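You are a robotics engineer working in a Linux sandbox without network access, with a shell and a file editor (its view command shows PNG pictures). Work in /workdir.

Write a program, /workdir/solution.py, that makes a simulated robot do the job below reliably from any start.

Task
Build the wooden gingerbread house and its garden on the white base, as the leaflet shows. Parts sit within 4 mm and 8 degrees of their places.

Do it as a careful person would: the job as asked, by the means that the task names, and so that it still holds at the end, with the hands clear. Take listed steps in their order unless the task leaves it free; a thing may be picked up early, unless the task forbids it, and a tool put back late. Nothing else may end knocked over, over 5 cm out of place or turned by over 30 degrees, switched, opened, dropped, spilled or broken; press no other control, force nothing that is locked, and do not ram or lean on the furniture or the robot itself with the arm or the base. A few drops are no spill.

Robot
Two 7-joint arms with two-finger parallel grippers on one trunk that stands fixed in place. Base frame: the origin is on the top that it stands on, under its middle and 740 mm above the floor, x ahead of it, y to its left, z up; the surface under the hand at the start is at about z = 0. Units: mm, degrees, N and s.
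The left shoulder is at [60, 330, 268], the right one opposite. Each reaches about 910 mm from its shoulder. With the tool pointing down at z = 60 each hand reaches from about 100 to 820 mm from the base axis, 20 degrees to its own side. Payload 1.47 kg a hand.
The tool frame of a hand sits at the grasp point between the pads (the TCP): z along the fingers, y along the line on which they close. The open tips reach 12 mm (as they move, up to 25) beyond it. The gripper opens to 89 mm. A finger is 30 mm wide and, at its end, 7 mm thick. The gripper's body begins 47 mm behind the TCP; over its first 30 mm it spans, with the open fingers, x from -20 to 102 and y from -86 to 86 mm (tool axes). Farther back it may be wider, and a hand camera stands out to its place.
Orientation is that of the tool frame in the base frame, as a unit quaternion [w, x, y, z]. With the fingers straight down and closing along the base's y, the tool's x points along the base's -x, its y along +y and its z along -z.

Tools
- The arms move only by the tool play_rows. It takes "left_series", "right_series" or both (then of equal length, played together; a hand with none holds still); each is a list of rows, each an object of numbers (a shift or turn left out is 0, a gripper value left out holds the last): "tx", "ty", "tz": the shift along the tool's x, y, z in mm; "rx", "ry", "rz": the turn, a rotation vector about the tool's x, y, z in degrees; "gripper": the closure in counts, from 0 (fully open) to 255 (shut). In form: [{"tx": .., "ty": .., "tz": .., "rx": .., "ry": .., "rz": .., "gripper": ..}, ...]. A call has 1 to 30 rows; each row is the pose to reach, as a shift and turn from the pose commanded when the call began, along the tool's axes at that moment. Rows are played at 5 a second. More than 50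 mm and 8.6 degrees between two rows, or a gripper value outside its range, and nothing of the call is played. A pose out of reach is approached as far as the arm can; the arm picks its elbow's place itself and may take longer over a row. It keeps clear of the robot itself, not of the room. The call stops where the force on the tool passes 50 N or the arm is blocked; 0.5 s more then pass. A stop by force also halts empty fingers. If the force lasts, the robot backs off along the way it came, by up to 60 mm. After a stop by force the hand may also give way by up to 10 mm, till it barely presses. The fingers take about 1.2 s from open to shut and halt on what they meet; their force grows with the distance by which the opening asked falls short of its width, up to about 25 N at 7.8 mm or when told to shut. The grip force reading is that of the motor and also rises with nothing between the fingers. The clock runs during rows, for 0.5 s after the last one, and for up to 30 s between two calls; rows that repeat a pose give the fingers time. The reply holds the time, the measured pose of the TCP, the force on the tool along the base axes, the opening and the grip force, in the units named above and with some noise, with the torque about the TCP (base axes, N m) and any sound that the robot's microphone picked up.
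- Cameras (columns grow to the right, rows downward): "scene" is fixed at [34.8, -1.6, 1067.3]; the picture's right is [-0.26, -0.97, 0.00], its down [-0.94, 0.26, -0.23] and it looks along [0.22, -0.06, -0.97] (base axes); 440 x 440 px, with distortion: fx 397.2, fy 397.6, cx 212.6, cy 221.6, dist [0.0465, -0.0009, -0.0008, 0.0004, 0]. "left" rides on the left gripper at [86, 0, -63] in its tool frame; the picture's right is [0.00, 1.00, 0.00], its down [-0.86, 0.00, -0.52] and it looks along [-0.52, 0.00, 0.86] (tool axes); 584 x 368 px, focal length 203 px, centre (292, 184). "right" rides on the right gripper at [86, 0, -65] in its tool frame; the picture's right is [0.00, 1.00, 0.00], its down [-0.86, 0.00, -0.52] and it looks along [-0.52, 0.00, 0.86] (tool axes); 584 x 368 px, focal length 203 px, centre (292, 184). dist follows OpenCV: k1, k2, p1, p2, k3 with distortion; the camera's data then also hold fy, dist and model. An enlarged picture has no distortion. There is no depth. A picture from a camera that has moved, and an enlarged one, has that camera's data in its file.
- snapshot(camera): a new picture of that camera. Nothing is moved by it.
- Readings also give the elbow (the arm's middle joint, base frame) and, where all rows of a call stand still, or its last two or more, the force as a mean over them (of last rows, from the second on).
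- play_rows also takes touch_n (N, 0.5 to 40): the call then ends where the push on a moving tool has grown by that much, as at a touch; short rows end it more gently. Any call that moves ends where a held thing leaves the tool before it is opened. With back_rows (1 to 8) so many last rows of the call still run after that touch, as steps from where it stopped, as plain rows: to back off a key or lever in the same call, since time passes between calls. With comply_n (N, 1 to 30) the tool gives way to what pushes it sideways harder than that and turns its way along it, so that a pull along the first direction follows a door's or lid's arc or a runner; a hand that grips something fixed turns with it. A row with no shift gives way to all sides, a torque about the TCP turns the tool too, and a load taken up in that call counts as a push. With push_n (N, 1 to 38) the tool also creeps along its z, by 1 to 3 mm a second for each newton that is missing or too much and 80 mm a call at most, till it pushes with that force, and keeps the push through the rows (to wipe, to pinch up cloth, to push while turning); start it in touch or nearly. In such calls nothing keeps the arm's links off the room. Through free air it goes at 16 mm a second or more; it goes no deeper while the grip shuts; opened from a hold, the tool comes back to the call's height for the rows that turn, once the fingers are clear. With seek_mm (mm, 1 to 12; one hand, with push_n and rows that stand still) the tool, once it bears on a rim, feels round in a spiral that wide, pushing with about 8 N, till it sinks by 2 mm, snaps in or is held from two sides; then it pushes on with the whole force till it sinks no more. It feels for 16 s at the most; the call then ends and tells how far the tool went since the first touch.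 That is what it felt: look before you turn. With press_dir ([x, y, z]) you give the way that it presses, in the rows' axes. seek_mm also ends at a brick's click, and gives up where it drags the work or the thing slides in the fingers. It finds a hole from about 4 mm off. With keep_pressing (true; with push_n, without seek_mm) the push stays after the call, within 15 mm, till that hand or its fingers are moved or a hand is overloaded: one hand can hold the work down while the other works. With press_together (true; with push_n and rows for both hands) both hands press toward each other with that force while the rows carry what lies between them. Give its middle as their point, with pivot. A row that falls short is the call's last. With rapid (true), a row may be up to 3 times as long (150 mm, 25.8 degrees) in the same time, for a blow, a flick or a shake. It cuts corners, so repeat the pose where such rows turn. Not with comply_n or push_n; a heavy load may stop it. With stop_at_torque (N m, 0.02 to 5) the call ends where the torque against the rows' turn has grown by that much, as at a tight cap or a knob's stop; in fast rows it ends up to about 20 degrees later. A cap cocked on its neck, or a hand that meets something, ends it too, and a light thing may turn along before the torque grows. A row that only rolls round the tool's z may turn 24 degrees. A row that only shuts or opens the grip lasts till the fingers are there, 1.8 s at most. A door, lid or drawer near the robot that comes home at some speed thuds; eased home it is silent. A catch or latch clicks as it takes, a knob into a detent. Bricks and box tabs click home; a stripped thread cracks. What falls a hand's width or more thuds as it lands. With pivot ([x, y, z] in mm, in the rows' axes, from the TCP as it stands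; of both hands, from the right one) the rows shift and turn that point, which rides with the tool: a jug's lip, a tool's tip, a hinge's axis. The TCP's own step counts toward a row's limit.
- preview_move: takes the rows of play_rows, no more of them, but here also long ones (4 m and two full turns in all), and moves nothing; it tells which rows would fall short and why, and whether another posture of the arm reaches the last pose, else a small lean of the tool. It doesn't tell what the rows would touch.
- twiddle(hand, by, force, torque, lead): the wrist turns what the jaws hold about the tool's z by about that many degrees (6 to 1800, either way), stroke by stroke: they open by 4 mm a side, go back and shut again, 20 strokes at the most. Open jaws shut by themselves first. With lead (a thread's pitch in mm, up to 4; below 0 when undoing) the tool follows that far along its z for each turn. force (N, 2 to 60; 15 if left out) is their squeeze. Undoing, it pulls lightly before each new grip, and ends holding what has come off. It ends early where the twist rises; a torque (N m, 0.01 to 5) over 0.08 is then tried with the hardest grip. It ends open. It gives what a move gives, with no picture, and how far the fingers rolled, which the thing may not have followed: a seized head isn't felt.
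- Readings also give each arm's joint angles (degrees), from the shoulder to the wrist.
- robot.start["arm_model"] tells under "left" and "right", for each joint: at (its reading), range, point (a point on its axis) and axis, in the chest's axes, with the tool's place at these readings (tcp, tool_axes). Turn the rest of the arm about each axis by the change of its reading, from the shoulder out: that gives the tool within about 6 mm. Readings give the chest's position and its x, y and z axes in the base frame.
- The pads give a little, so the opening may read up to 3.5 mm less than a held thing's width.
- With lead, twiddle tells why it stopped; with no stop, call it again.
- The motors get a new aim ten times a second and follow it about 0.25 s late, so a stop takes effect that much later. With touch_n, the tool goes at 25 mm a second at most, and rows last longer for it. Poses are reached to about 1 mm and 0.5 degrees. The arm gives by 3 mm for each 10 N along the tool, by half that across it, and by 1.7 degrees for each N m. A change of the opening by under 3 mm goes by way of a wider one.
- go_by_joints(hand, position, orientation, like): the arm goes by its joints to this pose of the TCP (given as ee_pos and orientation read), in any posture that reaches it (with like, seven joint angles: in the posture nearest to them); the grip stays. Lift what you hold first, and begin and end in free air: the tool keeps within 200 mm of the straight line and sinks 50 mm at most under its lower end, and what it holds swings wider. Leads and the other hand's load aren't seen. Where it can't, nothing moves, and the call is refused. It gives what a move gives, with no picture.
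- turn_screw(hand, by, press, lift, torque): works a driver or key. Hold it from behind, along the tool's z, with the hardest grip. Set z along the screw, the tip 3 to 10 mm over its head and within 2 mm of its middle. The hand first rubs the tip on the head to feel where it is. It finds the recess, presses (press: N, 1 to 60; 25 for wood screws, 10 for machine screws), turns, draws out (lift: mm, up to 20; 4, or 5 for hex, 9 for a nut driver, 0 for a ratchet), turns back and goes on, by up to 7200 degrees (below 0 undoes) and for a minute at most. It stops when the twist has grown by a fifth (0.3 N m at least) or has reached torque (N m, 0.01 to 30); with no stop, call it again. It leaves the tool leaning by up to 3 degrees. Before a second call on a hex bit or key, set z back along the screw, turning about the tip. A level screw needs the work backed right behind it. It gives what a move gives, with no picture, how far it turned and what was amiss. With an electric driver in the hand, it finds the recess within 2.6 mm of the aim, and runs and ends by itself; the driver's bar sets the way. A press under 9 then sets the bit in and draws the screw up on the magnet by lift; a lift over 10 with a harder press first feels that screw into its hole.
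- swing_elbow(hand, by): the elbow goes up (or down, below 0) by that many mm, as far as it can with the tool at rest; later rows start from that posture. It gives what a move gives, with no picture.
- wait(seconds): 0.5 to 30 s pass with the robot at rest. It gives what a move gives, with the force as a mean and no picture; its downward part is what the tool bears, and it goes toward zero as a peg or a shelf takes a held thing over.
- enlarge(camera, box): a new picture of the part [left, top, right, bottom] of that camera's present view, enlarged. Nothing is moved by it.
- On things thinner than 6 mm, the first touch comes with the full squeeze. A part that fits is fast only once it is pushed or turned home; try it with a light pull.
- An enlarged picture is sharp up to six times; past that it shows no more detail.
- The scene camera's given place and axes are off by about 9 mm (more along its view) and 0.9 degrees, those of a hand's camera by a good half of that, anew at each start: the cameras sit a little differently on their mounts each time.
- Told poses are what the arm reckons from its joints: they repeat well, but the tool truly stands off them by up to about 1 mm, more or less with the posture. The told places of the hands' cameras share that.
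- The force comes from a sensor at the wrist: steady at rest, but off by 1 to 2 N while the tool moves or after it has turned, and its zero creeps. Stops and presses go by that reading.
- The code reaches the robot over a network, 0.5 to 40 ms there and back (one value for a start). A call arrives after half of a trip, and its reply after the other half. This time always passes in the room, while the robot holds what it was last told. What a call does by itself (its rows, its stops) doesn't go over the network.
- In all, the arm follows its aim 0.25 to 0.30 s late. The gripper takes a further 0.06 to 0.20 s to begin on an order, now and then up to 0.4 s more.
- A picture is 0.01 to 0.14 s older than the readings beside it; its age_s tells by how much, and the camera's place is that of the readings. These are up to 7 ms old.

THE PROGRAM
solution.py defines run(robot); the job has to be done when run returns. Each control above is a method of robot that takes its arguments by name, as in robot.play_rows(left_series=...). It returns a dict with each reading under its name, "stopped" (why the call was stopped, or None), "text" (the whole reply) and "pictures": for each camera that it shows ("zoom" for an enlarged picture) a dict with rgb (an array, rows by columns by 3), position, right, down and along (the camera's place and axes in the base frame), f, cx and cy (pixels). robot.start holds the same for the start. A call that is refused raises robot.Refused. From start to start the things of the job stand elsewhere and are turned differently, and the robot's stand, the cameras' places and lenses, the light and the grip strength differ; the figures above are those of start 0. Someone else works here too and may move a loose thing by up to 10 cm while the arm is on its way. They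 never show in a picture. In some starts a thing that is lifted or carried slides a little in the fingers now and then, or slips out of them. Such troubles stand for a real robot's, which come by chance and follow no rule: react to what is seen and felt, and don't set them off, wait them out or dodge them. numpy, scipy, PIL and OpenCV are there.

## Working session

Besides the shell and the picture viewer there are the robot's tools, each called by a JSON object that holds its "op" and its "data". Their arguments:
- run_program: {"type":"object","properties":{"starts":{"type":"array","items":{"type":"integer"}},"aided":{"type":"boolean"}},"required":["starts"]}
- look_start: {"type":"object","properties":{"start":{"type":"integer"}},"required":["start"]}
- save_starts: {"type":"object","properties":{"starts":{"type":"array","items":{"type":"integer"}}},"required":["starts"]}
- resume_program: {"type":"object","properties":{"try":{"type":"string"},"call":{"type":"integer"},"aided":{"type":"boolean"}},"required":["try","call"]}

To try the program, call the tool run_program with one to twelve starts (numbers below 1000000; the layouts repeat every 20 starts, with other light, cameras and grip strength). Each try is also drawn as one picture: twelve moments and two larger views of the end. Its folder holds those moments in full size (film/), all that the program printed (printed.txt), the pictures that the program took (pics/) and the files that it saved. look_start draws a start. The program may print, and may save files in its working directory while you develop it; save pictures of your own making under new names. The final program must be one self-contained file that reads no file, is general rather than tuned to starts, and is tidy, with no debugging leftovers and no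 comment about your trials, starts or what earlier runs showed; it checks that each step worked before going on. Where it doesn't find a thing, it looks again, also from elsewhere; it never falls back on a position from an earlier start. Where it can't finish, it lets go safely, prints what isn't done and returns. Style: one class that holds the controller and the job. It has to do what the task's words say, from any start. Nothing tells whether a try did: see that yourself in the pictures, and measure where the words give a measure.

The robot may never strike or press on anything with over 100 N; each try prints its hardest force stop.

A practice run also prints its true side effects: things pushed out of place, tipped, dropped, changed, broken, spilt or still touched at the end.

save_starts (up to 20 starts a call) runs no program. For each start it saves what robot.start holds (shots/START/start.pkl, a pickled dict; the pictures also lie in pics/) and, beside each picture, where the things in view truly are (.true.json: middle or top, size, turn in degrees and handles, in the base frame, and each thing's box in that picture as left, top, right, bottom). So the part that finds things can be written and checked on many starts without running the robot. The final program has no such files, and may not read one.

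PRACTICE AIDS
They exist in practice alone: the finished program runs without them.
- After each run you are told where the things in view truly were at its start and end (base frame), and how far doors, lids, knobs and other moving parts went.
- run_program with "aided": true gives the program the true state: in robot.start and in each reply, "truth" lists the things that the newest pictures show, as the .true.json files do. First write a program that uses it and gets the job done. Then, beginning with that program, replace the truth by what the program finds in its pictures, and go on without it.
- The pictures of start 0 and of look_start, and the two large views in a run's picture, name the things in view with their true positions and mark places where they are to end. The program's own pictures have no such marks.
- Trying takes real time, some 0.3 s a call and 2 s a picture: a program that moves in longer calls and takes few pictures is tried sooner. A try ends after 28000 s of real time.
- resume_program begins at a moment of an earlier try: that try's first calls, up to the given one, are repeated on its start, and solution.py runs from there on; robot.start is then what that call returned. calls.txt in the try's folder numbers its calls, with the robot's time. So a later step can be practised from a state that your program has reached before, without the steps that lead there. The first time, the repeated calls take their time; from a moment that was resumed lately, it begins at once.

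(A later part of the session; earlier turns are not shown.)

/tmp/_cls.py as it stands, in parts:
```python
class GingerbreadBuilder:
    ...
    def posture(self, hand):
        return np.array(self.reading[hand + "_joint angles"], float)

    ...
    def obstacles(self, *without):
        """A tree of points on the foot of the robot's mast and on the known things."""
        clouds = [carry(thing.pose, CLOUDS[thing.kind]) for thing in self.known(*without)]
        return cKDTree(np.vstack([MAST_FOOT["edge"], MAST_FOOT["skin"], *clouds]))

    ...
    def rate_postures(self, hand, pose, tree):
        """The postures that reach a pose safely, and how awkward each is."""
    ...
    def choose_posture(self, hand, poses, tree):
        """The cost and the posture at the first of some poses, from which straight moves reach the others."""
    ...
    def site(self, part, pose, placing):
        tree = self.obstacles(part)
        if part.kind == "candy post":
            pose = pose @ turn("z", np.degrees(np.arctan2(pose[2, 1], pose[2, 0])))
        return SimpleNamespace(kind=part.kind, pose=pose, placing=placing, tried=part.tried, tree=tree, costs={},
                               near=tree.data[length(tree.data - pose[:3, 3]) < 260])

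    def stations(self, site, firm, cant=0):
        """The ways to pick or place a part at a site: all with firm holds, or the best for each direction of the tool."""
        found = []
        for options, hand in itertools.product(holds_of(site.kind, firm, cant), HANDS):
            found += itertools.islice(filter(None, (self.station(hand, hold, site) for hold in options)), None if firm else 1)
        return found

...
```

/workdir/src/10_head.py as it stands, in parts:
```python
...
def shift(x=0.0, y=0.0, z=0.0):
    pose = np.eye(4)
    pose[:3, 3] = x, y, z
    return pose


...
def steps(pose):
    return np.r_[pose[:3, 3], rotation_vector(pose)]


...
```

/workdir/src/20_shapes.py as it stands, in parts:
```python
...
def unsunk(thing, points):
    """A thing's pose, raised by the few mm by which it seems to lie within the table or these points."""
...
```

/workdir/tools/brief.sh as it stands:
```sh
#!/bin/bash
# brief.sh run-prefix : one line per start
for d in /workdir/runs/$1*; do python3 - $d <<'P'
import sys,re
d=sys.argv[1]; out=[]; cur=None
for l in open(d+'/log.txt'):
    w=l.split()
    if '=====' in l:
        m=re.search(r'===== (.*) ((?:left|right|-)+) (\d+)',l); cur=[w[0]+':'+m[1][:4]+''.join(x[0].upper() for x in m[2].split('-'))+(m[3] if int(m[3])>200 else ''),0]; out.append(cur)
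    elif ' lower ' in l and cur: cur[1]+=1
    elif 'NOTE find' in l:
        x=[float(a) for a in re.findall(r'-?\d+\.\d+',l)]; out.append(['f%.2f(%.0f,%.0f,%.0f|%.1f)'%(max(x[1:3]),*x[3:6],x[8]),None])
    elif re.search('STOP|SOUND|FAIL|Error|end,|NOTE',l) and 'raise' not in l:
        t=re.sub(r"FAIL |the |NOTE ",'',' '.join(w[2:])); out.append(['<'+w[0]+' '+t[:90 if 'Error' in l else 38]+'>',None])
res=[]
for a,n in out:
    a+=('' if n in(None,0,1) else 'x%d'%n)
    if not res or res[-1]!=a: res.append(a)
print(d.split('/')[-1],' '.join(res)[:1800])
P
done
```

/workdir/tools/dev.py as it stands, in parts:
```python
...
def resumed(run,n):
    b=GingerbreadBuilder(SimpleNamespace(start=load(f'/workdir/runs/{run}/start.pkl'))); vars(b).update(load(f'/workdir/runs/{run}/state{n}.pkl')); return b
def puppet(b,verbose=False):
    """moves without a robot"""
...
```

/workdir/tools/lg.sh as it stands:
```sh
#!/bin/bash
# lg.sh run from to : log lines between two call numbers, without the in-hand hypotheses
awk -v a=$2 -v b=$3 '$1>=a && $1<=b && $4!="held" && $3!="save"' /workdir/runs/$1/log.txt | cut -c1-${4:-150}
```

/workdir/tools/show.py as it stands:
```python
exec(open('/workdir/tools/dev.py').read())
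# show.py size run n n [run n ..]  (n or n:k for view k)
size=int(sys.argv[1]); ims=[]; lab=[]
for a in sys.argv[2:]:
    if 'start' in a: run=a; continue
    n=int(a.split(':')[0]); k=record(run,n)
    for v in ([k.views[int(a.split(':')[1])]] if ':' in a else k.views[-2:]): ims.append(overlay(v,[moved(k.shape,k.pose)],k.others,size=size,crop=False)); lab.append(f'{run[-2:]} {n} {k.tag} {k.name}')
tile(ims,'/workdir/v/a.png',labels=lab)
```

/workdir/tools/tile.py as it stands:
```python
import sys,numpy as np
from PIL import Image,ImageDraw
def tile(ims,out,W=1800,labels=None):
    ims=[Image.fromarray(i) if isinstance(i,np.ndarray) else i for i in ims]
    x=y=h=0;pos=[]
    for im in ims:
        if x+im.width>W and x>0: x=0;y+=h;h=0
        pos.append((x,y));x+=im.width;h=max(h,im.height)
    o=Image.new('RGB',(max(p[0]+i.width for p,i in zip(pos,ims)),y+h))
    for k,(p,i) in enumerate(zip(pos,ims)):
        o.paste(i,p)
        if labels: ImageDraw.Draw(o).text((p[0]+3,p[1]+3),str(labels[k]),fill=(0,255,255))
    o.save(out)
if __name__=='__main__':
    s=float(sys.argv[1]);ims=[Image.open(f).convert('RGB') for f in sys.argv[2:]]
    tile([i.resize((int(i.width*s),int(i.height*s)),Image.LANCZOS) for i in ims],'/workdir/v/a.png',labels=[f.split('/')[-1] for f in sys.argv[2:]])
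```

{"op": "run_program", "data": {"starts": [101,102,103,104,105,106,107,109,111,112,113,115]}}

```text
start 101: the program ran to its end; ended at 988 s after 703 calls; force stops 0; side effects: none; picture: runs/033_start101/film.png
truly, at the start (base frame, mm): snow base middle [295.0, -77.0, 11.0], turned 0.0 degrees; side wall middle [313.0, 234.0, 54.0], turned -90.0 degrees; side wall middle [245.0, 234.0, 54.0], turned -90.0 degrees; gable wall middle [449.0, 235.0, 72.0], turned -90.0 degrees; gable wall middle [381.0, 235.0, 72.0], turned -90.0 degrees; roof panel middle [282.0, -290.0, 33.0], turned -92.0 degrees; roof panel middle [496.0, -435.0, 22.0], turned 63.0 degrees; chimney middle [337.0, -459.0, 26.0], turned 13.0 degrees; toy door middle [246.0, 97.0, 42.0], turned -90.0 degrees; tree base middle [382.0, 98.0, 43.0], turned -90.0 degrees; tree top middle [450.0, 98.0, 51.0], turned -90.0 degrees; cookie figure middle [314.0, 97.0, 50.0], turned -90.0 degrees; candy post middle [443.0, -202.0, 8.0], turned 9.0 degrees; candy post middle [291.0, -504.0, 30.0], turned -74.0 degrees; gingerbread house leaflet middle [614.0, -102.0, 133.0], turned -89.0 degrees; wall board middle [347.0, 183.0, 11.0], turned -90.0 degrees
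truly, at the end (base frame, mm): snow base middle [295.0, -77.0, 11.0], turned 0.0 degrees; side wall middle [301.0, -51.0, 54.0], turned -90.0 degrees; side wall middle [209.0, -51.0, 54.0], turned 90.0 degrees; gable wall middle [255.0, -96.0, 84.0], turned 180.0 degrees; gable wall middle [255.0, -7.0, 84.0], turned 180.0 degrees; roof panel middle [208.0, -51.0, 124.0], turned -180.0 degrees; roof panel middle [302.0, -51.0, 124.0], turned -180.0 degrees; icing ridge middle [255.0, -51.0, 158.0], turned -180.0 degrees; chimney middle [256.0, -51.0, 177.0], turned 89.0 degrees; toy door middle [256.0, -108.0, 42.0], turned -180.0 degrees; tree base middle [382.0, -27.0, 43.0], turned -1.0 degrees; tree top middle [381.0, -26.0, 63.0], turned -91.0 degrees; cookie figure middle [373.0, -135.0, 50.0], turned -1.0 degrees; candy post middle [303.0, -151.0, 40.0], turned -83.0 degrees; candy post middle [207.0, -150.0, 40.0], turned -80.0 degrees; wall board middle [347.0, 182.0, 11.0], turned -90.0 degrees
Trouble: the gable wall slipped out of the fingers
The house and its garden are built.

start 102: the program ran to its end; ended at 1078 s after 752 calls; force stops 0; side effects: none; picture: runs/033_start102/film.png
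truly, at the start (base frame, mm): snow base middle [184.0, 155.0, 11.0], turned 0.0 degrees; side wall middle [334.0, 458.0, 54.0], turned -87.0 degrees; side wall middle [266.0, 454.0, 54.0], turned -87.0 degrees; gable wall middle [470.0, 465.0, 72.0], turned -87.0 degrees; gable wall middle [402.0, 461.0, 72.0], turned -87.0 degrees; roof panel middle [186.0, -154.0, 19.0], turned 9.0 degrees; roof panel middle [429.0, -61.0, 33.0], turned -89.0 degrees; icing ridge middle [173.0, 18.0, 19.0], turned -91.0 degrees; chimney middle [390.0, -181.0, 26.0], turned 39.0 degrees; toy door middle [273.0, 318.0, 42.0], turned -87.0 degrees; tree base middle [409.0, 324.0, 43.0], turned -87.0 degrees; tree top middle [477.0, 328.0, 51.0], turned -87.0 degrees; cookie figure middle [341.0, 321.0, 50.0], turned -87.0 degrees; candy post middle [348.0, -207.0, 40.0], turned -19.0 degrees; candy post middle [248.0, -269.0, 30.0], turned -152.0 degrees; wall board middle [371.0, 408.0, 11.0], turned -87.0 degrees
truly, at the end (base frame, mm): snow base middle [184.0, 154.0, 11.0], turned 0.0 degrees; side wall middle [98.0, 179.0, 54.0], turned 90.0 degrees; side wall middle [190.0, 179.0, 54.0], turned 90.0 degrees; gable wall middle [145.0, 135.0, 84.0], turned -179.0 degrees; gable wall middle [144.0, 223.0, 84.0], turned 1.0 degrees; roof panel middle [191.0, 180.0, 124.0], turned -180.0 degrees; roof panel middle [98.0, 178.0, 124.0], turned -180.0 degrees; icing ridge middle [144.0, 179.0, 158.0], turned 0.0 degrees; chimney middle [144.0, 179.0, 177.0], turned 1.0 degrees; toy door middle [145.0, 123.0, 42.0], turned -180.0 degrees; tree base middle [271.0, 205.0, 43.0], turned -179.0 degrees; tree top middle [271.0, 204.0, 63.0], turned 91.0 degrees; cookie figure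 middle [263.0, 97.0, 50.0], turned -179.0 degrees; candy post middle [97.0, 80.0, 40.0], turned -59.0 degrees; candy post middle [193.0, 80.0, 40.0], turned 135.0 degrees; wall board middle [371.0, 408.0, 11.0], turned -87.0 degrees
Trouble: the side wall isn't where it was
Trouble: the side wall isn't where it was
Trouble: the gable wall isn't where it was
Trouble: the door isn't where it was
Trouble: the tree base isn't where it was
Trouble: the figure isn't where it was
The house and its garden are built.

start 103: the program ran to its end; ended at 815 s after 584 calls; force stops 0; side effects: none; picture: runs/033_start103/film.png
truly, at the start (base frame, mm): snow base middle [333.0, 22.0, 11.0], turned -89.0 degrees; side wall middle [332.0, 370.0, 54.0], turned -89.0 degrees; side wall middle [264.0, 369.0, 54.0], turned -89.0 degrees; gable wall middle [468.0, 371.0, 72.0], turned -89.0 degrees; gable wall middle [400.0, 370.0, 72.0], turned -89.0 degrees; roof panel middle [156.0, -181.0, 13.0], turned 9.0 degrees; roof panel middle [425.0, -192.0, 33.0], turned -90.0 degrees; icing ridge middle [322.0, -369.0, 29.0], turned 9.0 degrees; chimney middle [425.0, -313.0, 26.0], turned 143.0 degrees; toy door middle [266.0, 232.0, 42.0], turned -89.0 degrees; tree base middle [402.0, 233.0, 43.0], turned -89.0 degrees; tree top middle [470.0, 234.0, 51.0], turned -89.0 degrees; cookie figure middle [334.0, 233.0, 50.0], turned -89.0 degrees; candy post middle [524.0, -240.0, 30.0], turned -24.0 degrees; candy post middle [465.0, -269.0, 40.0], turned -22.0 degrees; gingerbread house leaflet middle [630.0, 30.0, 133.0], turned -90.0 degrees
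truly, at the end (base frame, mm): snow base middle [333.0, 22.0, 11.0], turned -89.0 degrees; side wall middle [356.0, 108.0, 54.0], turned -178.0 degrees; side wall middle [358.0, 16.0, 54.0], turned -178.0 degrees; gable wall middle [313.0, 62.0, 84.0], turned -88.0 degrees; gable wall middle [401.0, 64.0, 84.0], turned 92.0 degrees; roof panel middle [359.0, 16.0, 124.0], turned 92.0 degrees; roof panel middle [357.0, 110.0, 124.0], turned -88.0 degrees; icing ridge middle [358.0, 63.0, 158.0], turned 92.0 degrees; chimney middle [358.0, 63.0, 177.0], turned -179.0 degrees; toy door middle [301.0, 61.0, 42.0], turned 91.0 degrees; tree base middle [386.0, -63.0, 43.0], turned 91.0 degrees; tree top middle [386.0, -63.0, 63.0], turned 2.0 degrees; cookie figure middle [278.0, -58.0, 50.0], turned 91.0 degrees; candy post middle [257.0, 108.0, 40.0], turned 136.0 degrees; candy post middle [260.0, 12.0, 40.0], turned -169.0 degrees; wall board middle [367.0, 318.0, 11.0], turned -89.0 degrees
The house and its garden are built.

start 104: the program ran to its end; ended at 1033 s after 716 calls; force stops 0; side effects: none; picture: runs/033_start104/film.png
truly, at the start (base frame, mm): snow base middle [284.0, 24.0, 11.0], turned 0.0 degrees; side wall middle [320.0, 367.0, 54.0], turned -92.0 degrees; side wall middle [252.0, 368.0, 54.0], turned -92.0 degrees; gable wall middle [456.0, 363.0, 72.0], turned -92.0 degrees; gable wall middle [388.0, 365.0, 72.0], turned -92.0 degrees; roof panel middle [180.0, -191.0, 19.0], turned 33.0 degrees; roof panel middle [450.0, -398.0, 22.0], turned 103.0 degrees; icing ridge middle [509.0, -250.0, 27.0], turned -91.0 degrees; chimney middle [196.0, -324.0, 16.0], turned -179.0 degrees; toy door middle [248.0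, 231.0, 42.0], turned -92.0 degrees; tree base middle [384.0, 228.0, 43.0], turned -92.0 degrees; tree top middle [452.0, 226.0, 51.0], turned -92.0 degrees; cookie figure middle [316.0, 230.0, 50.0], turned -92.0 degrees; candy post middle [486.0, -93.0, 30.0], turned -108.0 degrees; candy post middle [444.0, -73.0, 30.0], turned 151.0 degrees; wall board middle [353.0, 314.0, 11.0], turned -92.0 degrees
truly, at the end (base frame, mm): snow base middle [284.0, 24.0, 11.0], turned 0.0 degrees; side wall middle [198.0, 50.0, 54.0], turned 90.0 degrees; side wall middle [290.0, 49.0, 54.0], turned -90.0 degrees; gable wall middle [244.0, 93.0, 84.0], turned 0.0 degrees; gable wall middle [244.0, 5.0, 84.0], turned 180.0 degrees; roof panel middle [290.0, 49.0, 124.0], turned -180.0 degrees; roof panel middle [197.0, 50.0, 124.0], turned 0.0 degrees; icing ridge middle [244.0, 50.0, 158.0], turned 0.0 degrees; chimney middle [243.0, 51.0, 177.0], turned -90.0 degrees; toy door middle [244.0, -7.0, 42.0], turned -179.0 degrees; tree base middle [369.0, 74.0, 43.0], turned 0.0 degrees; tree top middle [370.0, 74.0, 63.0], turned 90.0 degrees; cookie figure middle [362.0, -34.0, 50.0], turned -180.0 degrees; candy post middle [292.0, -50.0, 40.0], turned -142.0 degrees; candy post middle [195.0, -49.0, 40.0], turned 105.0 degrees; wall board middle [353.0, 314.0, 11.0], turned -92.0 degrees
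Trouble: the ridge isn't where it was
Trouble: the fingers didn't get hold of the ridge
Trouble: the fingers didn't get hold of the ridge
Trouble: the fingers didn't get hold of the ridge
Trouble: the fingers didn't get hold of the ridge
Trouble: the ridge isn't where it was
The house and its garden are built.

start 105: the program ran to its end; ended at 858 s after 621 calls; force stops 0; side effects: none; picture: runs/033_start105/film.png
truly, at the start (base frame, mm): snow base middle [313.0, 64.0, 11.0], turned 2.0 degrees; side wall middle [321.0, 372.0, 54.0], turned -90.0 degrees; side wall middle [253.0, 372.0, 54.0], turned -90.0 degrees; gable wall middle [457.0, 372.0, 72.0], turned -90.0 degrees; gable wall middle [389.0, 372.0, 72.0], turned -90.0 degrees; roof panel middle [132.0, -168.0, 18.0], turned -106.0 degrees; roof panel middle [408.0, -185.0, 33.0], turned -83.0 degrees; icing ridge middle [335.0, -352.0, 29.0], turned -14.0 degrees; chimney middle [447.0, -306.0, 26.0], turned 103.0 degrees; toy door middle [253.0, 235.0, 42.0], turned -90.0 degrees; tree base middle [389.0, 235.0, 43.0], turned -90.0 degrees; tree top middle [457.0, 235.0, 51.0], turned -90.0 degrees; cookie figure middle [321.0, 235.0, 50.0], turned -90.0 degrees; candy post middle [406.0, -108.0, 30.0], turned -151.0 degrees; candy post middle [278.0, -75.0, 30.0], turned 86.0 degrees; gingerbread house leaflet middle [629.0, 22.0, 133.0], turned -89.0 degrees
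truly, at the end (base frame, mm): snow base middle [313.0, 64.0, 11.0], turned 2.0 degrees; side wall middle [227.0, 86.0, 54.0], turned -88.0 degrees; side wall middle [319.0, 88.0, 54.0], turned -88.0 degrees; gable wall middle [272.0, 131.0, 84.0], turned -178.0 degrees; gable wall middle [275.0, 43.0, 84.0], turned -178.0 degrees; roof panel middle [320.0, 88.0, 124.0], turned -178.0 degrees; roof panel middle [226.0, 86.0, 124.0], turned 2.0 degrees; icing ridge middle [273.0, 87.0, 158.0], turned 2.0 degrees; chimney middle [274.0, 87.0, 177.0], turned 92.0 degrees; toy door middle [274.0, 31.0, 42.0], turned -178.0 degrees; tree base middle [398.0, 116.0, 43.0], turned 2.0 degrees; tree top middle [399.0, 115.0, 63.0], turned 91.0 degrees; cookie figure middle [393.0, 8.0, 50.0], turned -178.0 degrees; candy post middle [227.0, -12.0, 40.0], turned -174.0 degrees; candy post middle [323.0, -10.0, 40.0], turned 63.0 degrees; wall board middle [355.0, 320.0, 11.0], turned -90.0 degrees
The house and its garden are built.

start 106: the program ran to its end; ended at 834 s after 600 calls; force stops 0; side effects: none; picture: runs/033_start106/film.png
truly, at the start (base frame, mm): snow base middle [336.0, 26.0, 11.0], turned -89.0 degrees; side wall middle [328.0, 365.0, 54.0], turned -86.0 degrees; side wall middle [260.0, 360.0, 54.0], turned -86.0 degrees; gable wall middle [463.0, 376.0, 72.0], turned -86.0 degrees; gable wall middle [396.0, 370.0, 72.0], turned -86.0 degrees; roof panel middle [190.0, -215.0, 20.0], turned -59.0 degrees; roof panel middle [421.0, -208.0, 33.0], turned -88.0 degrees; icing ridge middle [500.0, -396.0, 27.0], turned -159.0 degrees; chimney middle [285.0, -447.0, 16.0], turned 88.0 degrees; toy door middle [271.0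, 223.0, 42.0], turned -86.0 degrees; tree base middle [406.0, 234.0, 43.0], turned -86.0 degrees; tree top middle [474.0, 239.0, 51.0], turned -86.0 degrees; cookie figure middle [339.0, 228.0, 50.0], turned -86.0 degrees; candy post middle [183.0, -68.0, 30.0], turned 119.0 degrees; candy post middle [343.0, -306.0, 40.0], turned -165.0 degrees; gingerbread house leaflet middle [630.0, 30.0, 133.0], turned -90.0 degrees
truly, at the end (base frame, mm): snow base middle [336.0, 26.0, 11.0], turned -89.0 degrees; side wall middle [360.0, 112.0, 54.0], turned -180.0 degrees; side wall middle [361.0, 20.0, 54.0], turned -180.0 degrees; gable wall middle [316.0, 66.0, 84.0], turned -90.0 degrees; gable wall middle [404.0, 66.0, 84.0], turned 90.0 degrees; roof panel middle [362.0, 19.0, 124.0], turned -90.0 degrees; roof panel middle [360.0, 113.0, 124.0], turned -90.0 degrees; icing ridge middle [360.0, 66.0, 158.0], turned -90.0 degrees; chimney middle [360.0, 66.0, 177.0], turned -90.0 degrees; toy door middle [304.0, 66.0, 42.0], turned 91.0 degrees; tree base middle [387.0, -60.0, 43.0], turned 90.0 degrees; tree top middle [388.0, -60.0, 63.0], turned 0.0 degrees; cookie figure middle [279.0, -52.0, 50.0], turned 91.0 degrees; candy post middle [262.0, 18.0, 40.0], turned 37.0 degrees; candy post middle [261.0, 113.0, 40.0], turned -31.0 degrees; wall board middle [366.0, 316.0, 11.0], turned -86.0 degrees
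The house and its garden are built.

start 107: the program ran to its end; ended at 905 s after 611 calls; force stops 0; side effects: none; picture: runs/033_start107/film.png
truly, at the start (base frame, mm): snow base middle [237.0, -26.0, 11.0], turned -17.0 degrees; side wall middle [292.0, 318.0, 54.0], turned -90.0 degrees; side wall middle [224.0, 318.0, 54.0], turned -90.0 degrees; gable wall middle [428.0, 318.0, 72.0], turned -90.0 degrees; gable wall middle [360.0, 318.0, 72.0], turned -90.0 degrees; roof panel middle [235.0, -242.0, 33.0], turned -90.0 degrees; roof panel middle [375.0, -242.0, 33.0], turned -90.0 degrees; icing ridge middle [433.0, -446.0, 23.0], turned 116.0 degrees; chimney middle [258.0, -473.0, 11.0], turned -156.0 degrees; toy door middle [223.0, 181.0, 42.0], turned -90.0 degrees; tree base middle [359.0, 181.0, 43.0], turned -90.0 degrees; tree top middle [427.0, 181.0, 51.0], turned -90.0 degrees; cookie figure middle [291.0, 181.0, 50.0], turned -90.0 degrees; candy post middle [257.0, -395.0, 40.0], turned -13.0 degrees; candy post middle [152.0, -474.0, 30.0], turned -31.0 degrees; gingerbread house leaflet middle [580.0, -20.0, 133.0], turned -90.0 degrees
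truly, at the end (base frame, mm): snow base middle [237.0, -26.0, 11.0], turned -17.0 degrees; side wall middle [250.0, -4.0, 54.0], turned -107.0 degrees; side wall middle [162.0, 23.0, 54.0], turned -107.0 degrees; gable wall middle [219.0, 51.0, 84.0], turned 163.0 degrees; gable wall middle [193.0, -33.0, 84.0], turned 163.0 degrees; roof panel middle [251.0, -5.0, 124.0], turned -17.0 degrees; roof panel middle [161.0, 23.0, 124.0], turned 163.0 degrees; icing ridge middle [207.0, 11.0, 158.0], turned 163.0 degrees; chimney middle [206.0, 11.0, 177.0], turned 73.0 degrees; toy door middle [190.0, -45.0, 42.0], turned 164.0 degrees; tree base middle [334.0, -3.0, 43.0], turned -17.0 degrees; tree top middle [334.0, -3.0, 63.0], turned -107.0 degrees; cookie figure middle [294.0, -104.0, 50.0], turned 163.0 degrees; candy post middle [131.0, -71.0, 40.0], turned -119.0 degrees; candy post middle [222.0, -99.0, 40.0], turned -39.0 degrees; wall board middle [325.0, 266.0, 11.0], turned -90.0 degrees
Trouble: the left arm doesn't reach there
The house and its garden are built.

start 109: the program ran to its end; ended at 671 s after 429 calls; force stops 0; side effects: none; picture: runs/033_start109/film.png
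truly, at the start (base frame, mm): snow base middle [355.0, 130.0, 11.0], turned -90.0 degrees; side wall middle [323.0, 454.0, 54.0], turned -89.0 degrees; side wall middle [255.0, 454.0, 54.0], turned -89.0 degrees; gable wall middle [459.0, 456.0, 72.0], turned -89.0 degrees; gable wall middle [391.0, 455.0, 72.0], turned -89.0 degrees; roof panel middle [180.0, -149.0, 19.0], turned -21.0 degrees; roof panel middle [425.0, -92.0, 33.0], turned -90.0 degrees; icing ridge middle [400.0, -185.0, 29.0], turned -90.0 degrees; chimney middle [183.0, -275.0, 11.0], turned 58.0 degrees; toy door middle [257.0, 317.0, 42.0], turned -89.0 degrees; tree base middle [393.0, 318.0, 43.0], turned -89.0 degrees; tree top middle [461.0, 319.0, 51.0], turned -89.0 degrees; cookie figure middle [325.0, 318.0, 50.0], turned -89.0 degrees; candy post middle [207.0, 70.0, 30.0], turned 100.0 degrees; candy post middle [244.0, -316.0, 30.0], turned 104.0 degrees; gingerbread house leaflet middle [627.0, 144.0, 133.0], turned -91.0 degrees
truly, at the end (base frame, mm): snow base middle [355.0, 130.0, 11.0], turned -90.0 degrees; side wall middle [380.0, 216.0, 54.0], turned 180.0 degrees; side wall middle [380.0, 124.0, 54.0], turned 180.0 degrees; gable wall middle [336.0, 171.0, 84.0], turned -90.0 degrees; gable wall middle [425.0, 170.0, 84.0], turned 90.0 degrees; roof panel middle [381.0, 124.0, 124.0], turned 90.0 degrees; roof panel middle [381.0, 217.0, 124.0], turned -90.0 degrees; icing ridge middle [381.0, 170.0, 158.0], turned -90.0 degrees; chimney middle [183.0, -275.0, 11.0], turned 58.0 degrees; toy door middle [323.0, 170.0, 42.0], turned 90.0 degrees; tree base middle [393.0, 318.0, 43.0], turned -89.0 degrees; tree top middle [461.0, 319.0, 51.0], turned -89.0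 degrees; cookie figure middle [325.0, 318.0, 50.0], turned -89.0 degrees; candy post middle [207.0, 70.0, 30.0], turned 100.0 degrees; candy post middle [244.0, -316.0, 30.0], turned 104.0 degrees; wall board middle [358.0, 403.0, 11.0], turned -89.0 degrees
Trouble: the hand met something on its way to the chimney
Trouble: the hand met something on its way to the chimney
Trouble: the hand met something on its way to the chimney
Trouble: the hand met something on its way to the chimney
Trouble: the hand met something on its way to the chimney
Trouble: the hand met something on its way to the chimney
Trouble: the hand met something on its way to the chimney
Trouble: the hand met something on its way to the chimney
Not done: chimney, tree base, tree top, candy post, candy post, figure

start 111: the program ran to its end; ended at 850 s after 604 calls; force stops 0; side effects: none; picture: runs/033_start111/film.png
truly, at the start (base frame, mm): snow base middle [328.0, 39.0, 11.0], turned -91.0 degrees; side wall middle [330.0, 368.0, 54.0], turned -90.0 degrees; side wall middle [262.0, 367.0, 54.0], turned -90.0 degrees; gable wall middle [466.0, 369.0, 72.0], turned -90.0 degrees; gable wall middle [398.0, 368.0, 72.0], turned -90.0 degrees; roof panel middle [285.0, -192.0, 33.0], turned -90.0 degrees; roof panel middle [425.0, -192.0, 33.0], turned -90.0 degrees; icing ridge middle [411.0, -334.0, 29.0], turned -2.0 degrees; chimney middle [488.0, -314.0, 26.0], turned -173.0 degrees; toy door middle [263.0, 230.0, 42.0], turned -90.0 degrees; tree base middle [399.0, 231.0, 43.0], turned -90.0 degrees; tree top middle [467.0, 232.0, 51.0], turned -90.0 degrees; cookie figure middle [331.0, 231.0, 50.0], turned -90.0 degrees; candy post middle [207.0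, -288.0, 30.0], turned -172.0 degrees; candy post middle [191.0, -121.0, 30.0], turned 19.0 degrees; gingerbread house leaflet middle [621.0, 16.0, 133.0], turned -89.0 degrees
truly, at the end (base frame, mm): snow base middle [328.0, 39.0, 11.0], turned -91.0 degrees; side wall middle [355.0, 124.0, 54.0], turned 179.0 degrees; side wall middle [354.0, 32.0, 54.0], turned 179.0 degrees; gable wall middle [310.0, 79.0, 84.0], turned -91.0 degrees; gable wall middle [398.0, 78.0, 84.0], turned 89.0 degrees; roof panel middle [354.0, 31.0, 124.0], turned -91.0 degrees; roof panel middle [356.0, 125.0, 124.0], turned -91.0 degrees; icing ridge middle [356.0, 78.0, 158.0], turned 89.0 degrees; chimney middle [355.0, 78.0, 177.0], turned -91.0 degrees; toy door middle [297.0, 79.0, 42.0], turned 90.0 degrees; tree base middle [378.0, -48.0, 43.0], turned 89.0 degrees; tree top middle [378.0, -48.0, 63.0], turned -1.0 degrees; cookie figure middle [269.0, -39.0, 50.0], turned 89.0 degrees; candy post middle [255.0, 128.0, 40.0], turned -7.0 degrees; candy post middle [254.0, 32.0, 40.0], turned -96.0 degrees; wall board middle [364.0, 316.0, 11.0], turned -90.0 degrees
The house and its garden are built.

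start 112: the program ran to its end; ended at 862 s after 598 calls; force stops 0; side effects: none; picture: runs/033_start112/film.png
truly, at the start (base frame, mm): snow base middle [363.0, -63.0, 11.0], turned -92.0 degrees; side wall middle [321.0, 272.0, 54.0], turned -90.0 degrees; side wall middle [253.0, 272.0, 54.0], turned -90.0 degrees; gable wall middle [457.0, 272.0, 72.0], turned -90.0 degrees; gable wall middle [389.0, 272.0, 72.0], turned -90.0 degrees; roof panel middle [285.0, -292.0, 33.0], turned -90.0 degrees; roof panel middle [425.0, -292.0, 33.0], turned -90.0 degrees; icing ridge middle [168.0, -491.0, 23.0], turned -32.0 degrees; chimney middle [447.0, -521.0, 11.0], turned -3.0 degrees; toy door middle [253.0, 135.0, 42.0], turned -90.0 degrees; tree base middle [389.0, 135.0, 43.0], turned -90.0 degrees; tree top middle [457.0, 135.0, 51.0], turned -90.0 degrees; cookie figure middle [321.0, 135.0, 50.0], turned -90.0 degrees; candy post middle [203.0, -165.0, 30.0], turned 111.0 degrees; candy post middle [191.0, -389.0, 30.0], turned 60.0 degrees; gingerbread house leaflet middle [624.0, -103.0, 133.0], turned -92.0 degrees
truly, at the end (base frame, mm): snow base middle [363.0, -63.0, 11.0], turned -92.0 degrees; side wall middle [388.0, -70.0, 54.0], turned 178.0 degrees; side wall middle [390.0, 22.0, 54.0], turned 178.0 degrees; gable wall middle [433.0, -25.0, 84.0], turned 88.0 degrees; gable wall middle [345.0, -22.0, 84.0], turned -92.0 degrees; roof panel middle [391.0, 23.0, 124.0], turned -92.0 degrees; roof panel middle [388.0, -70.0, 124.0], turned -92.0 degrees; icing ridge middle [389.0, -24.0, 158.0], turned 88.0 degrees; chimney middle [388.0, -23.0, 177.0], turned 178.0 degrees; toy door middle [332.0, -22.0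, 42.0], turned 88.0 degrees; tree base middle [411.0, -150.0, 43.0], turned 88.0 degrees; tree top middle [411.0, -150.0, 63.0], turned 179.0 degrees; cookie figure middle [303.0, -140.0, 50.0], turned -92.0 degrees; candy post middle [289.0, -69.0, 40.0], turned -24.0 degrees; candy post middle [292.0, 28.0, 40.0], turned -153.0 degrees; wall board middle [355.0, 220.0, 11.0], turned -90.0 degrees
The house and its garden are built.

start 113: the program ran to its end; ended at 823 s after 579 calls; force stops 0; side effects: none; picture: runs/033_start113/film.png
truly, at the start (base frame, mm): snow base middle [273.0, -87.0, 11.0], turned -167.0 degrees; side wall middle [272.0, 247.0, 54.0], turned -88.0 degrees; side wall middle [204.0, 244.0, 54.0], turned -88.0 degrees; gable wall middle [408.0, 252.0, 72.0], turned -88.0 degrees; gable wall middle [340.0, 249.0, 72.0], turned -88.0 degrees; roof panel middle [235.0, -292.0, 33.0], turned -90.0 degrees; roof panel middle [375.0, -292.0, 33.0], turned -90.0 degrees; icing ridge middle [260.0, -525.0, 19.0], turned 83.0 degrees; toy door middle [209.0, 107.0, 42.0], turned -88.0 degrees; tree base middle [344.0, 112.0, 43.0], turned -88.0 degrees; tree top middle [412.0, 115.0, 51.0], turned -88.0 degrees; cookie figure middle [276.0, 110.0, 50.0], turned -88.0 degrees; candy post middle [323.0, -455.0, 40.0], turned 107.0 degrees; candy post middle [150.0, -499.0, 30.0], turned 107.0 degrees; gingerbread house leaflet middle [578.0, -92.0, 133.0], turned -89.0 degrees; wall board middle [307.0, 196.0, 11.0], turned -88.0 degrees
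truly, at the end (base frame, mm): snow base middle [273.0, -87.0, 11.0], turned -167.0 degrees; side wall middle [273.0, -113.0, 54.0], turned -77.0 degrees; side wall middle [363.0, -92.0, 54.0], turned -77.0 degrees; gable wall middle [308.0, -60.0, 84.0], turned -167.0 degrees; gable wall middle [328.0, -146.0, 84.0], turned -167.0 degrees; roof panel middle [272.0, -114.0, 124.0], turned 13.0 degrees; roof panel middle [363.0, -93.0, 124.0], turned 13.0 degrees; icing ridge middle [318.0, -103.0, 158.0], turned -167.0 degrees; chimney middle [318.0, -103.0, 177.0], turned 103.0 degrees; toy door middle [306.0, -48.0, 42.0], turned -168.0 degrees; tree base middle [200.0, -156.0, 43.0], turned 13.0 degrees; tree top middle [201.0, -156.0, 63.0], turned -77.0 degrees; cookie figure middle [184.0, -48.0, 50.0], turned 13.0 degrees; candy post middle [249.0, -17.0, 40.0], turned -108.0 degrees; candy post middle [342.0, 4.0, 40.0], turned -105.0 degrees; wall board middle [307.0, 196.0, 11.0], turned -88.0 degrees
The house and its garden are built.

start 115: the program ran to its end; ended at 795 s after 573 calls; force stops 0; side effects: none; picture: runs/033_start115/film.png
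truly, at the start (base frame, mm): snow base middle [304.0, -69.0, 11.0], turned -16.0 degrees; side wall middle [269.0, 274.0, 54.0], turned -88.0 degrees; side wall middle [201.0, 271.0, 54.0], turned -88.0 degrees; gable wall middle [405.0, 279.0, 72.0], turned -88.0 degrees; gable wall middle [337.0, 277.0, 72.0], turned -88.0 degrees; roof panel middle [242.0, -310.0, 33.0], turned -89.0 degrees; roof panel middle [382.0, -306.0, 33.0], turned -89.0 degrees; icing ridge middle [354.0, -530.0, 23.0], turned 84.0 degrees; chimney middle [196.0, -498.0, 26.0], turned 48.0 degrees; toy door middle [207.0, 134.0, 42.0], turned -88.0 degrees; tree base middle [343.0, 140.0, 43.0], turned -88.0 degrees; tree top middle [410.0, 143.0, 51.0], turned -88.0 degrees; cookie figure middle [275.0, 137.0, 50.0], turned -88.0 degrees; candy post middle [113.0, -79.0, 30.0], turned 156.0 degrees; candy post middle [123.0, -418.0, 30.0], turned 83.0 degrees; gingerbread house leaflet middle [580.0, -112.0, 133.0], turned -89.0 degrees
truly, at the end (base frame, mm): snow base middle [304.0, -69.0, 11.0], turned -16.0 degrees; side wall middle [317.0, -46.0, 54.0], turned -106.0 degrees; side wall middle [228.0, -21.0, 54.0], turned 74.0 degrees; gable wall middle [285.0, 8.0, 84.0], turned 164.0 degrees; gable wall middle [261.0, -76.0, 84.0], turned 164.0 degrees; roof panel middle [318.0, -47.0, 124.0], turned -16.0 degrees; roof panel middle [228.0, -22.0, 124.0], turned -16.0 degrees; icing ridge middle [273.0, -34.0, 158.0], turned 164.0 degrees; chimney middle [273.0, -34.0, 177.0], turned 164.0 degrees; toy door middle [257.0, -89.0, 42.0], turned 165.0 degrees; tree base middle [401.0, -44.0, 43.0], turned 164.0 degrees; tree top middle [400.0, -45.0, 63.0], turned -106.0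 degrees; cookie figure middle [364.0, -146.0, 50.0], turned 164.0 degrees; candy post middle [200.0, -116.0, 40.0], turned 94.0 degrees; candy post middle [291.0, -142.0, 40.0], turned 69.0 degrees; wall board middle [305.0, 223.0, 11.0], turned -88.0 degrees
The house and its garden are built.
```

```bash
cd /workdir; cp solution.py data/good_033.py; for s in 102 104 109; do tools/brief.sh 033_start$s | cut -c1-1000; done; tools/lg.sh 033_start109 345 375; ls runs/033_start109 | grep -v "pkl"; grep "rack" runs/033*/log.txt | awk '{print $4,$5,$6}' | tr '\n' ' '
```

```text
033_start102 f0.66(249,-269,28|1.0) f0.69(349,-207,39|1.0) f0.65(390,-181,25|1.0) 95:sideL <102 side wall isn't where it was> f0.84(334,458,54|1.0) 115:sideLRL850 <122 side wall isn't where it was> f0.92(266,454,54|1.0) 135:sideL 169:sideL 205:gablL <213 gable wall isn't where it was> f0.91(402,461,72|1.0) 226:gablL 261:gablL 296:doorL <303 door isn't where it was> f0.56(264,322,32|1.0) f0.66(273,318,41|1.0) 336:doorL 371:roofL 407:roofL 443:ridgL 478:chimL 513:treeL <520 tree base isn't where it was> f0.76(409,325,43|1.0) 533:treeLx5 577:treeL 611:candL 644:candL 679:figuL <687 figure isn't where it was> f0.88(341,321,51|1.0) 700:figuLx4 <752 end, real 2282 s>
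033_start104 f0.74(486,-93,29|1.0) f0.75(443,-73,30|1.0) f0.72(195,-325,16|1.0) 95:sideL 129:sideL 164:gablL 199:gablL 234:doorL 271:roofR 307:roofL 342:ridgR <352 ridge isn't where it was> f0.82(600,-274,7|0.2) 366:ridgRL460 <383 fingers didn't get hold of ridge> 384:ridgRL465 <400 fingers didn't get hold of ridge> 401:ridgRL482 <417 fingers didn't get hold of ridge> 418:ridgRL507 <434 fingers didn't get hold of ridge> 435:ridgRL507 <445 ridge isn't where it was> f0.79(598,-266,18|1.0) 459:ridgR 494:chimR 528:treeLx4 571:treeL 604:candL 637:candL 671:figuR <716 end, real 2142 s>
033_start109 56:sideL 91:sideL 127:gablL 162:gablL 198:doorL 233:roofL 268:roofL 303:ridgL 336:chimRL681 <348 hand met something on its way to chimn> 349:chimRL680 <359 hand met something on its way to chimn> 360:chimRL699 <370 hand met something on its way to chimn> 371:chimRL724 <381 hand met something on its way to chimn> 382:chimRL742 <392 hand met something on its way to chimn> 393:chimRL764 <403 hand met something on its way to chimn> 404:chimRL782 <414 hand met something on its way to chimn> 415:chimRL800 <425 hand met something on its way to chimn> <429 end, real 1636 s>
345 507s #117 look chimney 0.99(0.99 0.92) n271 [0.17 -0.09 0.06 0.01 -0.04 -0.03]
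348 511s FAIL the hand met something on its way to the chimney 
349 514s ===== chimney right-left 680.00 [-19.91 0.00 -0.67 -0.00 105.00 -0.00]
353 525s #118 look chimney 0.98(0.98 0.88) n135 [-0.36 -0.31 -0.45 -0.10 0.15 0.06]
356 527s #119 look chimney 0.98(0.98 0.89) n272 [-0.80 0.08 -0.25 0.02 -0.01 -0.04]
359 532s FAIL the hand met something on its way to the chimney 
360 534s ===== chimney right-left 699.56 [19.91 0.00 -0.67 142.80 0.00 -109.58]
364 545s #120 look chimney 0.98(0.98 0.89) n135 [-0.90 0.21 0.51 -0.04 -0.03 0.02]
367 547s #121 look chimney 0.99(0.99 0.89) n272 [0.43 -0.18 -0.11 -0.06 0.04 0.04]
370 552s FAIL the hand met something on its way to the chimney 
371 554s ===== chimney right-left 724.16 [-19.91 0.00 -0.67 -0.00 105.00 -0.00]
375 567s #122 look chimney 0.98(0.98 0.88) n135 [0.32 -0.02 0.02 -0.05 -0.22 -0.12]
calls.txt
film
film.png
log.txt
pics
printed.txt
solution.py
[0.72]   [0.32]   [0.72]   [0.7]   [0.7]   [0.62]   [0.7]   [0.62]   [0.68]   [0.65]   [0.66]   [0.66]   
```

```bash
cd /workdir; cat > /tmp/t.py <<'E'
exec(open('/workdir/tools/dev.py').read())
for n in (348,359,370):
    b=resumed('033_start109',n); print(b.reading['text'].split('\n')[0][:250], b.reading['stopped'][:50], b.posture('right'), b.tool['right'][:3,3], b.tool['right'][:3,2], b.reading['right_force'])
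print(b.limits.tolist())
t=[t for t in b.things if t.kind=='chimney'][0]; P=t.tried[-2][1]; print(P[:3,3])
for Q in (P@shift(z=-75),P,shift(z=45)@P):
    q,c=b.rate_postures('right',Q,b.obstacles(t)); i=np.argsort(c)[::5][:3]; print(np.c_[q[i],c[i]].round())
b=puppet(resumed('033_start109',336)); t=[t for t in b.things if t.kind=='chimney'][0]; src=b.site(t,unsunk(t,b.obstacles(t).data),False)
for s in sorted(b.stations(src,False)+b.stations(src,True),key=cost_of)[:12]: print('%.0f'%s.cost,s.hand,steps(s.hold.pose).round(),s.poses[1][:3,2],s.poses[1][:3,0],b.choose_posture(s.hand,s.poses,src.tree)[1].round())
E
python3 /tmp/t.py; tools/lg.sh 033_start104 342 383; tools/lg.sh 033_start104 445 459
```

```text
342 520s #107 site site 0.89(0.89 0.86) n1501 [-0.46 0.12 0.26 0.07 -0.26 0.14]
342 520s #108 look roof panel 0.97(0.97 0.84) n970 [-1.05 0.32 0.06 -0.10 -0.35 0.21]
342 520s placed roof panel [-0.98 0.30 0.06 -0.10 -0.35 0.21]
342 520s ===== ridge right 29.65 [0.00 0.00 48.89 180.00 0.00 0.00]
349 531s #109 look ridge 0.81(0.81 0.90) n480 [-0.58 -0.60 -1.63 0.40 -0.46 0.19]
352 533s #110 look ridge 0.48(0.54 0.64) n658 [-0.01 0.00 -0.03 -0.01 -0.01 0.00]
352 533s FAIL the ridge isn't where it was 
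360 538s #111 anyhow ridge 0.88(0.88 0.99) n476 
366 548s #112 anyhow ridge 0.82(0.82 0.97) n362 
366 548s NOTE find ridge 0.88 0.82 0.00 [600.17 -273.77 7.17] [-0.98 0.00 0.21]
366 548s ===== ridge right-left 460.01 [28.97 42.00 10.80 69.28 -69.28 -69.28]
374 567s #113 look ridge 0.69(0.69 0.97) n283 [1.41 -0.06 -0.16 0.07 1.27 0.24]
377 569s #114 look ridge 0.72(0.72 0.96) n401 [0.04 0.03 -0.00 -0.02 0.04 -0.03]
382 578s grasp [0.37 -0.06 -0.23 -0.02 -0.14 0.02] F[0.0, 0.2, 0.4] M[0.01, -0.04, -0.01] w32.8
383 579s FAIL the fingers didn't get hold of the ridge 
445 670s #122 look ridge 0.58(0.58 0.84) n377 [-0.11 -0.05 0.04 -0.01 0.05 -0.02]
445 670s FAIL the ridge isn't where it was 
453 678s #123 anyhow ridge 0.81(0.81 1.00) n491 
459 688s #124 anyhow ridge 0.79(0.79 1.00) n476 
459 688s NOTE find ridge 0.81 0.79 0.00 [598.27 -266.20 17.59] [-0.00 0.00 1.00]
459 688s ===== ridge right 36.36 [0.00 0.00 48.89 180.00 0.00 0.00]Traceback (most recent call last):
  File "/tmp/t.py", line 3, in <module>
    b=resumed('033_start109',n); print(b.reading['text'].split('\n')[0][:250], b.reading['stopped'][:50], b.posture('right'), b.tool['right'][:3,3], b.tool['right'][:3,2], b.reading['right_force'])
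                                                                               ~~~~~~~~~~~~~~~~~~~~^^^^^
TypeError: 'NoneType' object is not subscriptable
```

```bash
cd /workdir; sed -i "s/b.reading\['stopped'\]\[:50\]/[l for l in b.reading['text'].split('\\\\n') if not l.startswith(('left_','right_','chest','time'))]/; s/b.reading\['text'\].split('\\\\n')\[0\]\[:250\], //" /tmp/t.py; python3 /tmp/t.py | cut -c1-420; python3 tools/show.py 450 033_start104 112 124
```

```text
["right hand out of reach, approached as far as the arm can: row 9 (row 9: the arm would meet the robot's body; short by 4.0 mm and 0.0 degrees)", "right joints allow a turn about the tool's z of: [0.0, -20.0]"] [110.8 -74.3 -77.8 169.7 116.7 -67.3 129.4] [ 173.3 -268.9   47.9] [-0.22  0.13 -0.97] [0.1, 0.0, 0.1]
["right hand out of reach, approached as far as the arm can: row 9 (row 9: the arm would meet the robot's body; short by 4.0 mm and 0.0 degrees)", "right joints allow a turn about the tool's z of: [0.0, -20.0]"] [110.8 -76.6 -78.  169.7 116.4 -69.2 129.3] [ 172.2 -269.4   49.2] [-0.23  0.14 -0.96] [-0.2, 0.2, 0.2]
["right hand out of reach, approached as far as the arm can: row 9 (row 9: the arm would meet the robot's body; short by 4.0 mm and 0.0 degrees)", "right joints allow a turn about the tool's z of: [0.0, -20.0]"] [110.6 -76.8 -78.  169.7 116.2 -69.2 129.7] [ 172.8 -269.4   48.8] [-0.23  0.14 -0.96] [0.3, 0.0, -0.7]
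[[-175.0, 175.0], [-116.0, 118.0], [-175.0, 175.0], [-3.0, 181.0], [-175.0, 175.0], [-95.0, 178.0], [-175.0, 175.0]]
[ 168.29 -266.18   31.01]
[[  38.  -71.  -41.  179.  -27.   78. -114.  141.]
 [  47.  -80.  -52.  178.  -37.   85. -104.  149.]
 [  56.  -91.  -61.  176.  -46.   95.  -94.  191.]]
[[  87.   33.  -94.  168. -124.  -48.  -30.  204.]
 [  87.   41.  -94.  169. -119.  -54.  -36.  206.]
 [ 111.  -61.  -81.  169.  119.  -54.  124.  212.]]
[[  92.   69. -105.  171. -119.  -82.  -44.  207.]
 [ 113.  -83.  -70.  170.  122.  -76.  134.  226.]
 [ 117.  -97.  -71.  172.  117.  -88.  142.  257.]]
108 right [ 23.   0.  17. 156.   0. -90.] [-0.45  0.25 -0.86] [-0.72  0.47  0.51] [  -1.  -26.   -3.  165.   12.   70. -158.]
108 right [-23.   0.  17.  -0. 120.  -0.] [-0.45  0.25 -0.86] [-0.72  0.47  0.51] [  -1.  -26.   -3.  165.   12.   70. -158.]
115 right [ 23.   0.  21.   0. -60.  -0.] [-0.45  0.25 -0.86] [-0.72  0.47  0.51] [  -2.  -28.   -1.  166.   13.   70. -158.]
115 right [-23.   0.  21.  90.  -0. 156.] [-0.45  0.25 -0.86] [-0.72  0.47  0.51] [  -2.  -28.   -1.  166.   13.   70. -158.]
128 right [-23.   0.  14.   0.  60.  -0.] [-0.45  0.25 -0.86] [ 0.72 -0.47 -0.51] [ -1. -26.  -3. 165.  12.  70.  22.]
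128 right [  23.    0.   14.   90.    0. -156.] [-0.45  0.25 -0.86] [ 0.72 -0.47 -0.51] [ -1. -26.  -3. 165.  12.  70.  22.]
137 right [  23.    0.   17.    0. -120.    0.] [-0.45  0.25 -0.86] [ 0.72 -0.47 -0.51] [ -1. -26.  -3. 165.  12.  70.  22.]
137 right [-23.   0.  17. 156.  -0.  90.] [-0.45  0.25 -0.86] [ 0.72 -0.47 -0.51] [ -1. -26.  -3. 165.  12.  70.  22.]
141 right [ 26.   0.  20. 156.   0. -90.] [-0.45  0.25 -0.86] [-0.72  0.47  0.51] [  -1.  -26.   -3.  164.   12.   70. -158.]
144 right [-23.   0.  25. 156.  -0.  90.] [-0.45  0.25 -0.86] [ 0.72 -0.47 -0.51] [ -6. -25.   1. 164.  13.  70.  20.]
147 right [ 23.   0.  25. 156.   0. -90.] [-0.45  0.25 -0.86] [-0.72  0.47  0.51] [  -6.  -25.    1.  164.   13.   70. -160.]
155 right [ 23.   0.  18. 156.   0. -90.] [-0.45  0.25 -0.86] [-0.72  0.47  0.51] [  -1.  -26.   -3.  165.   12.   70. -158.]
```

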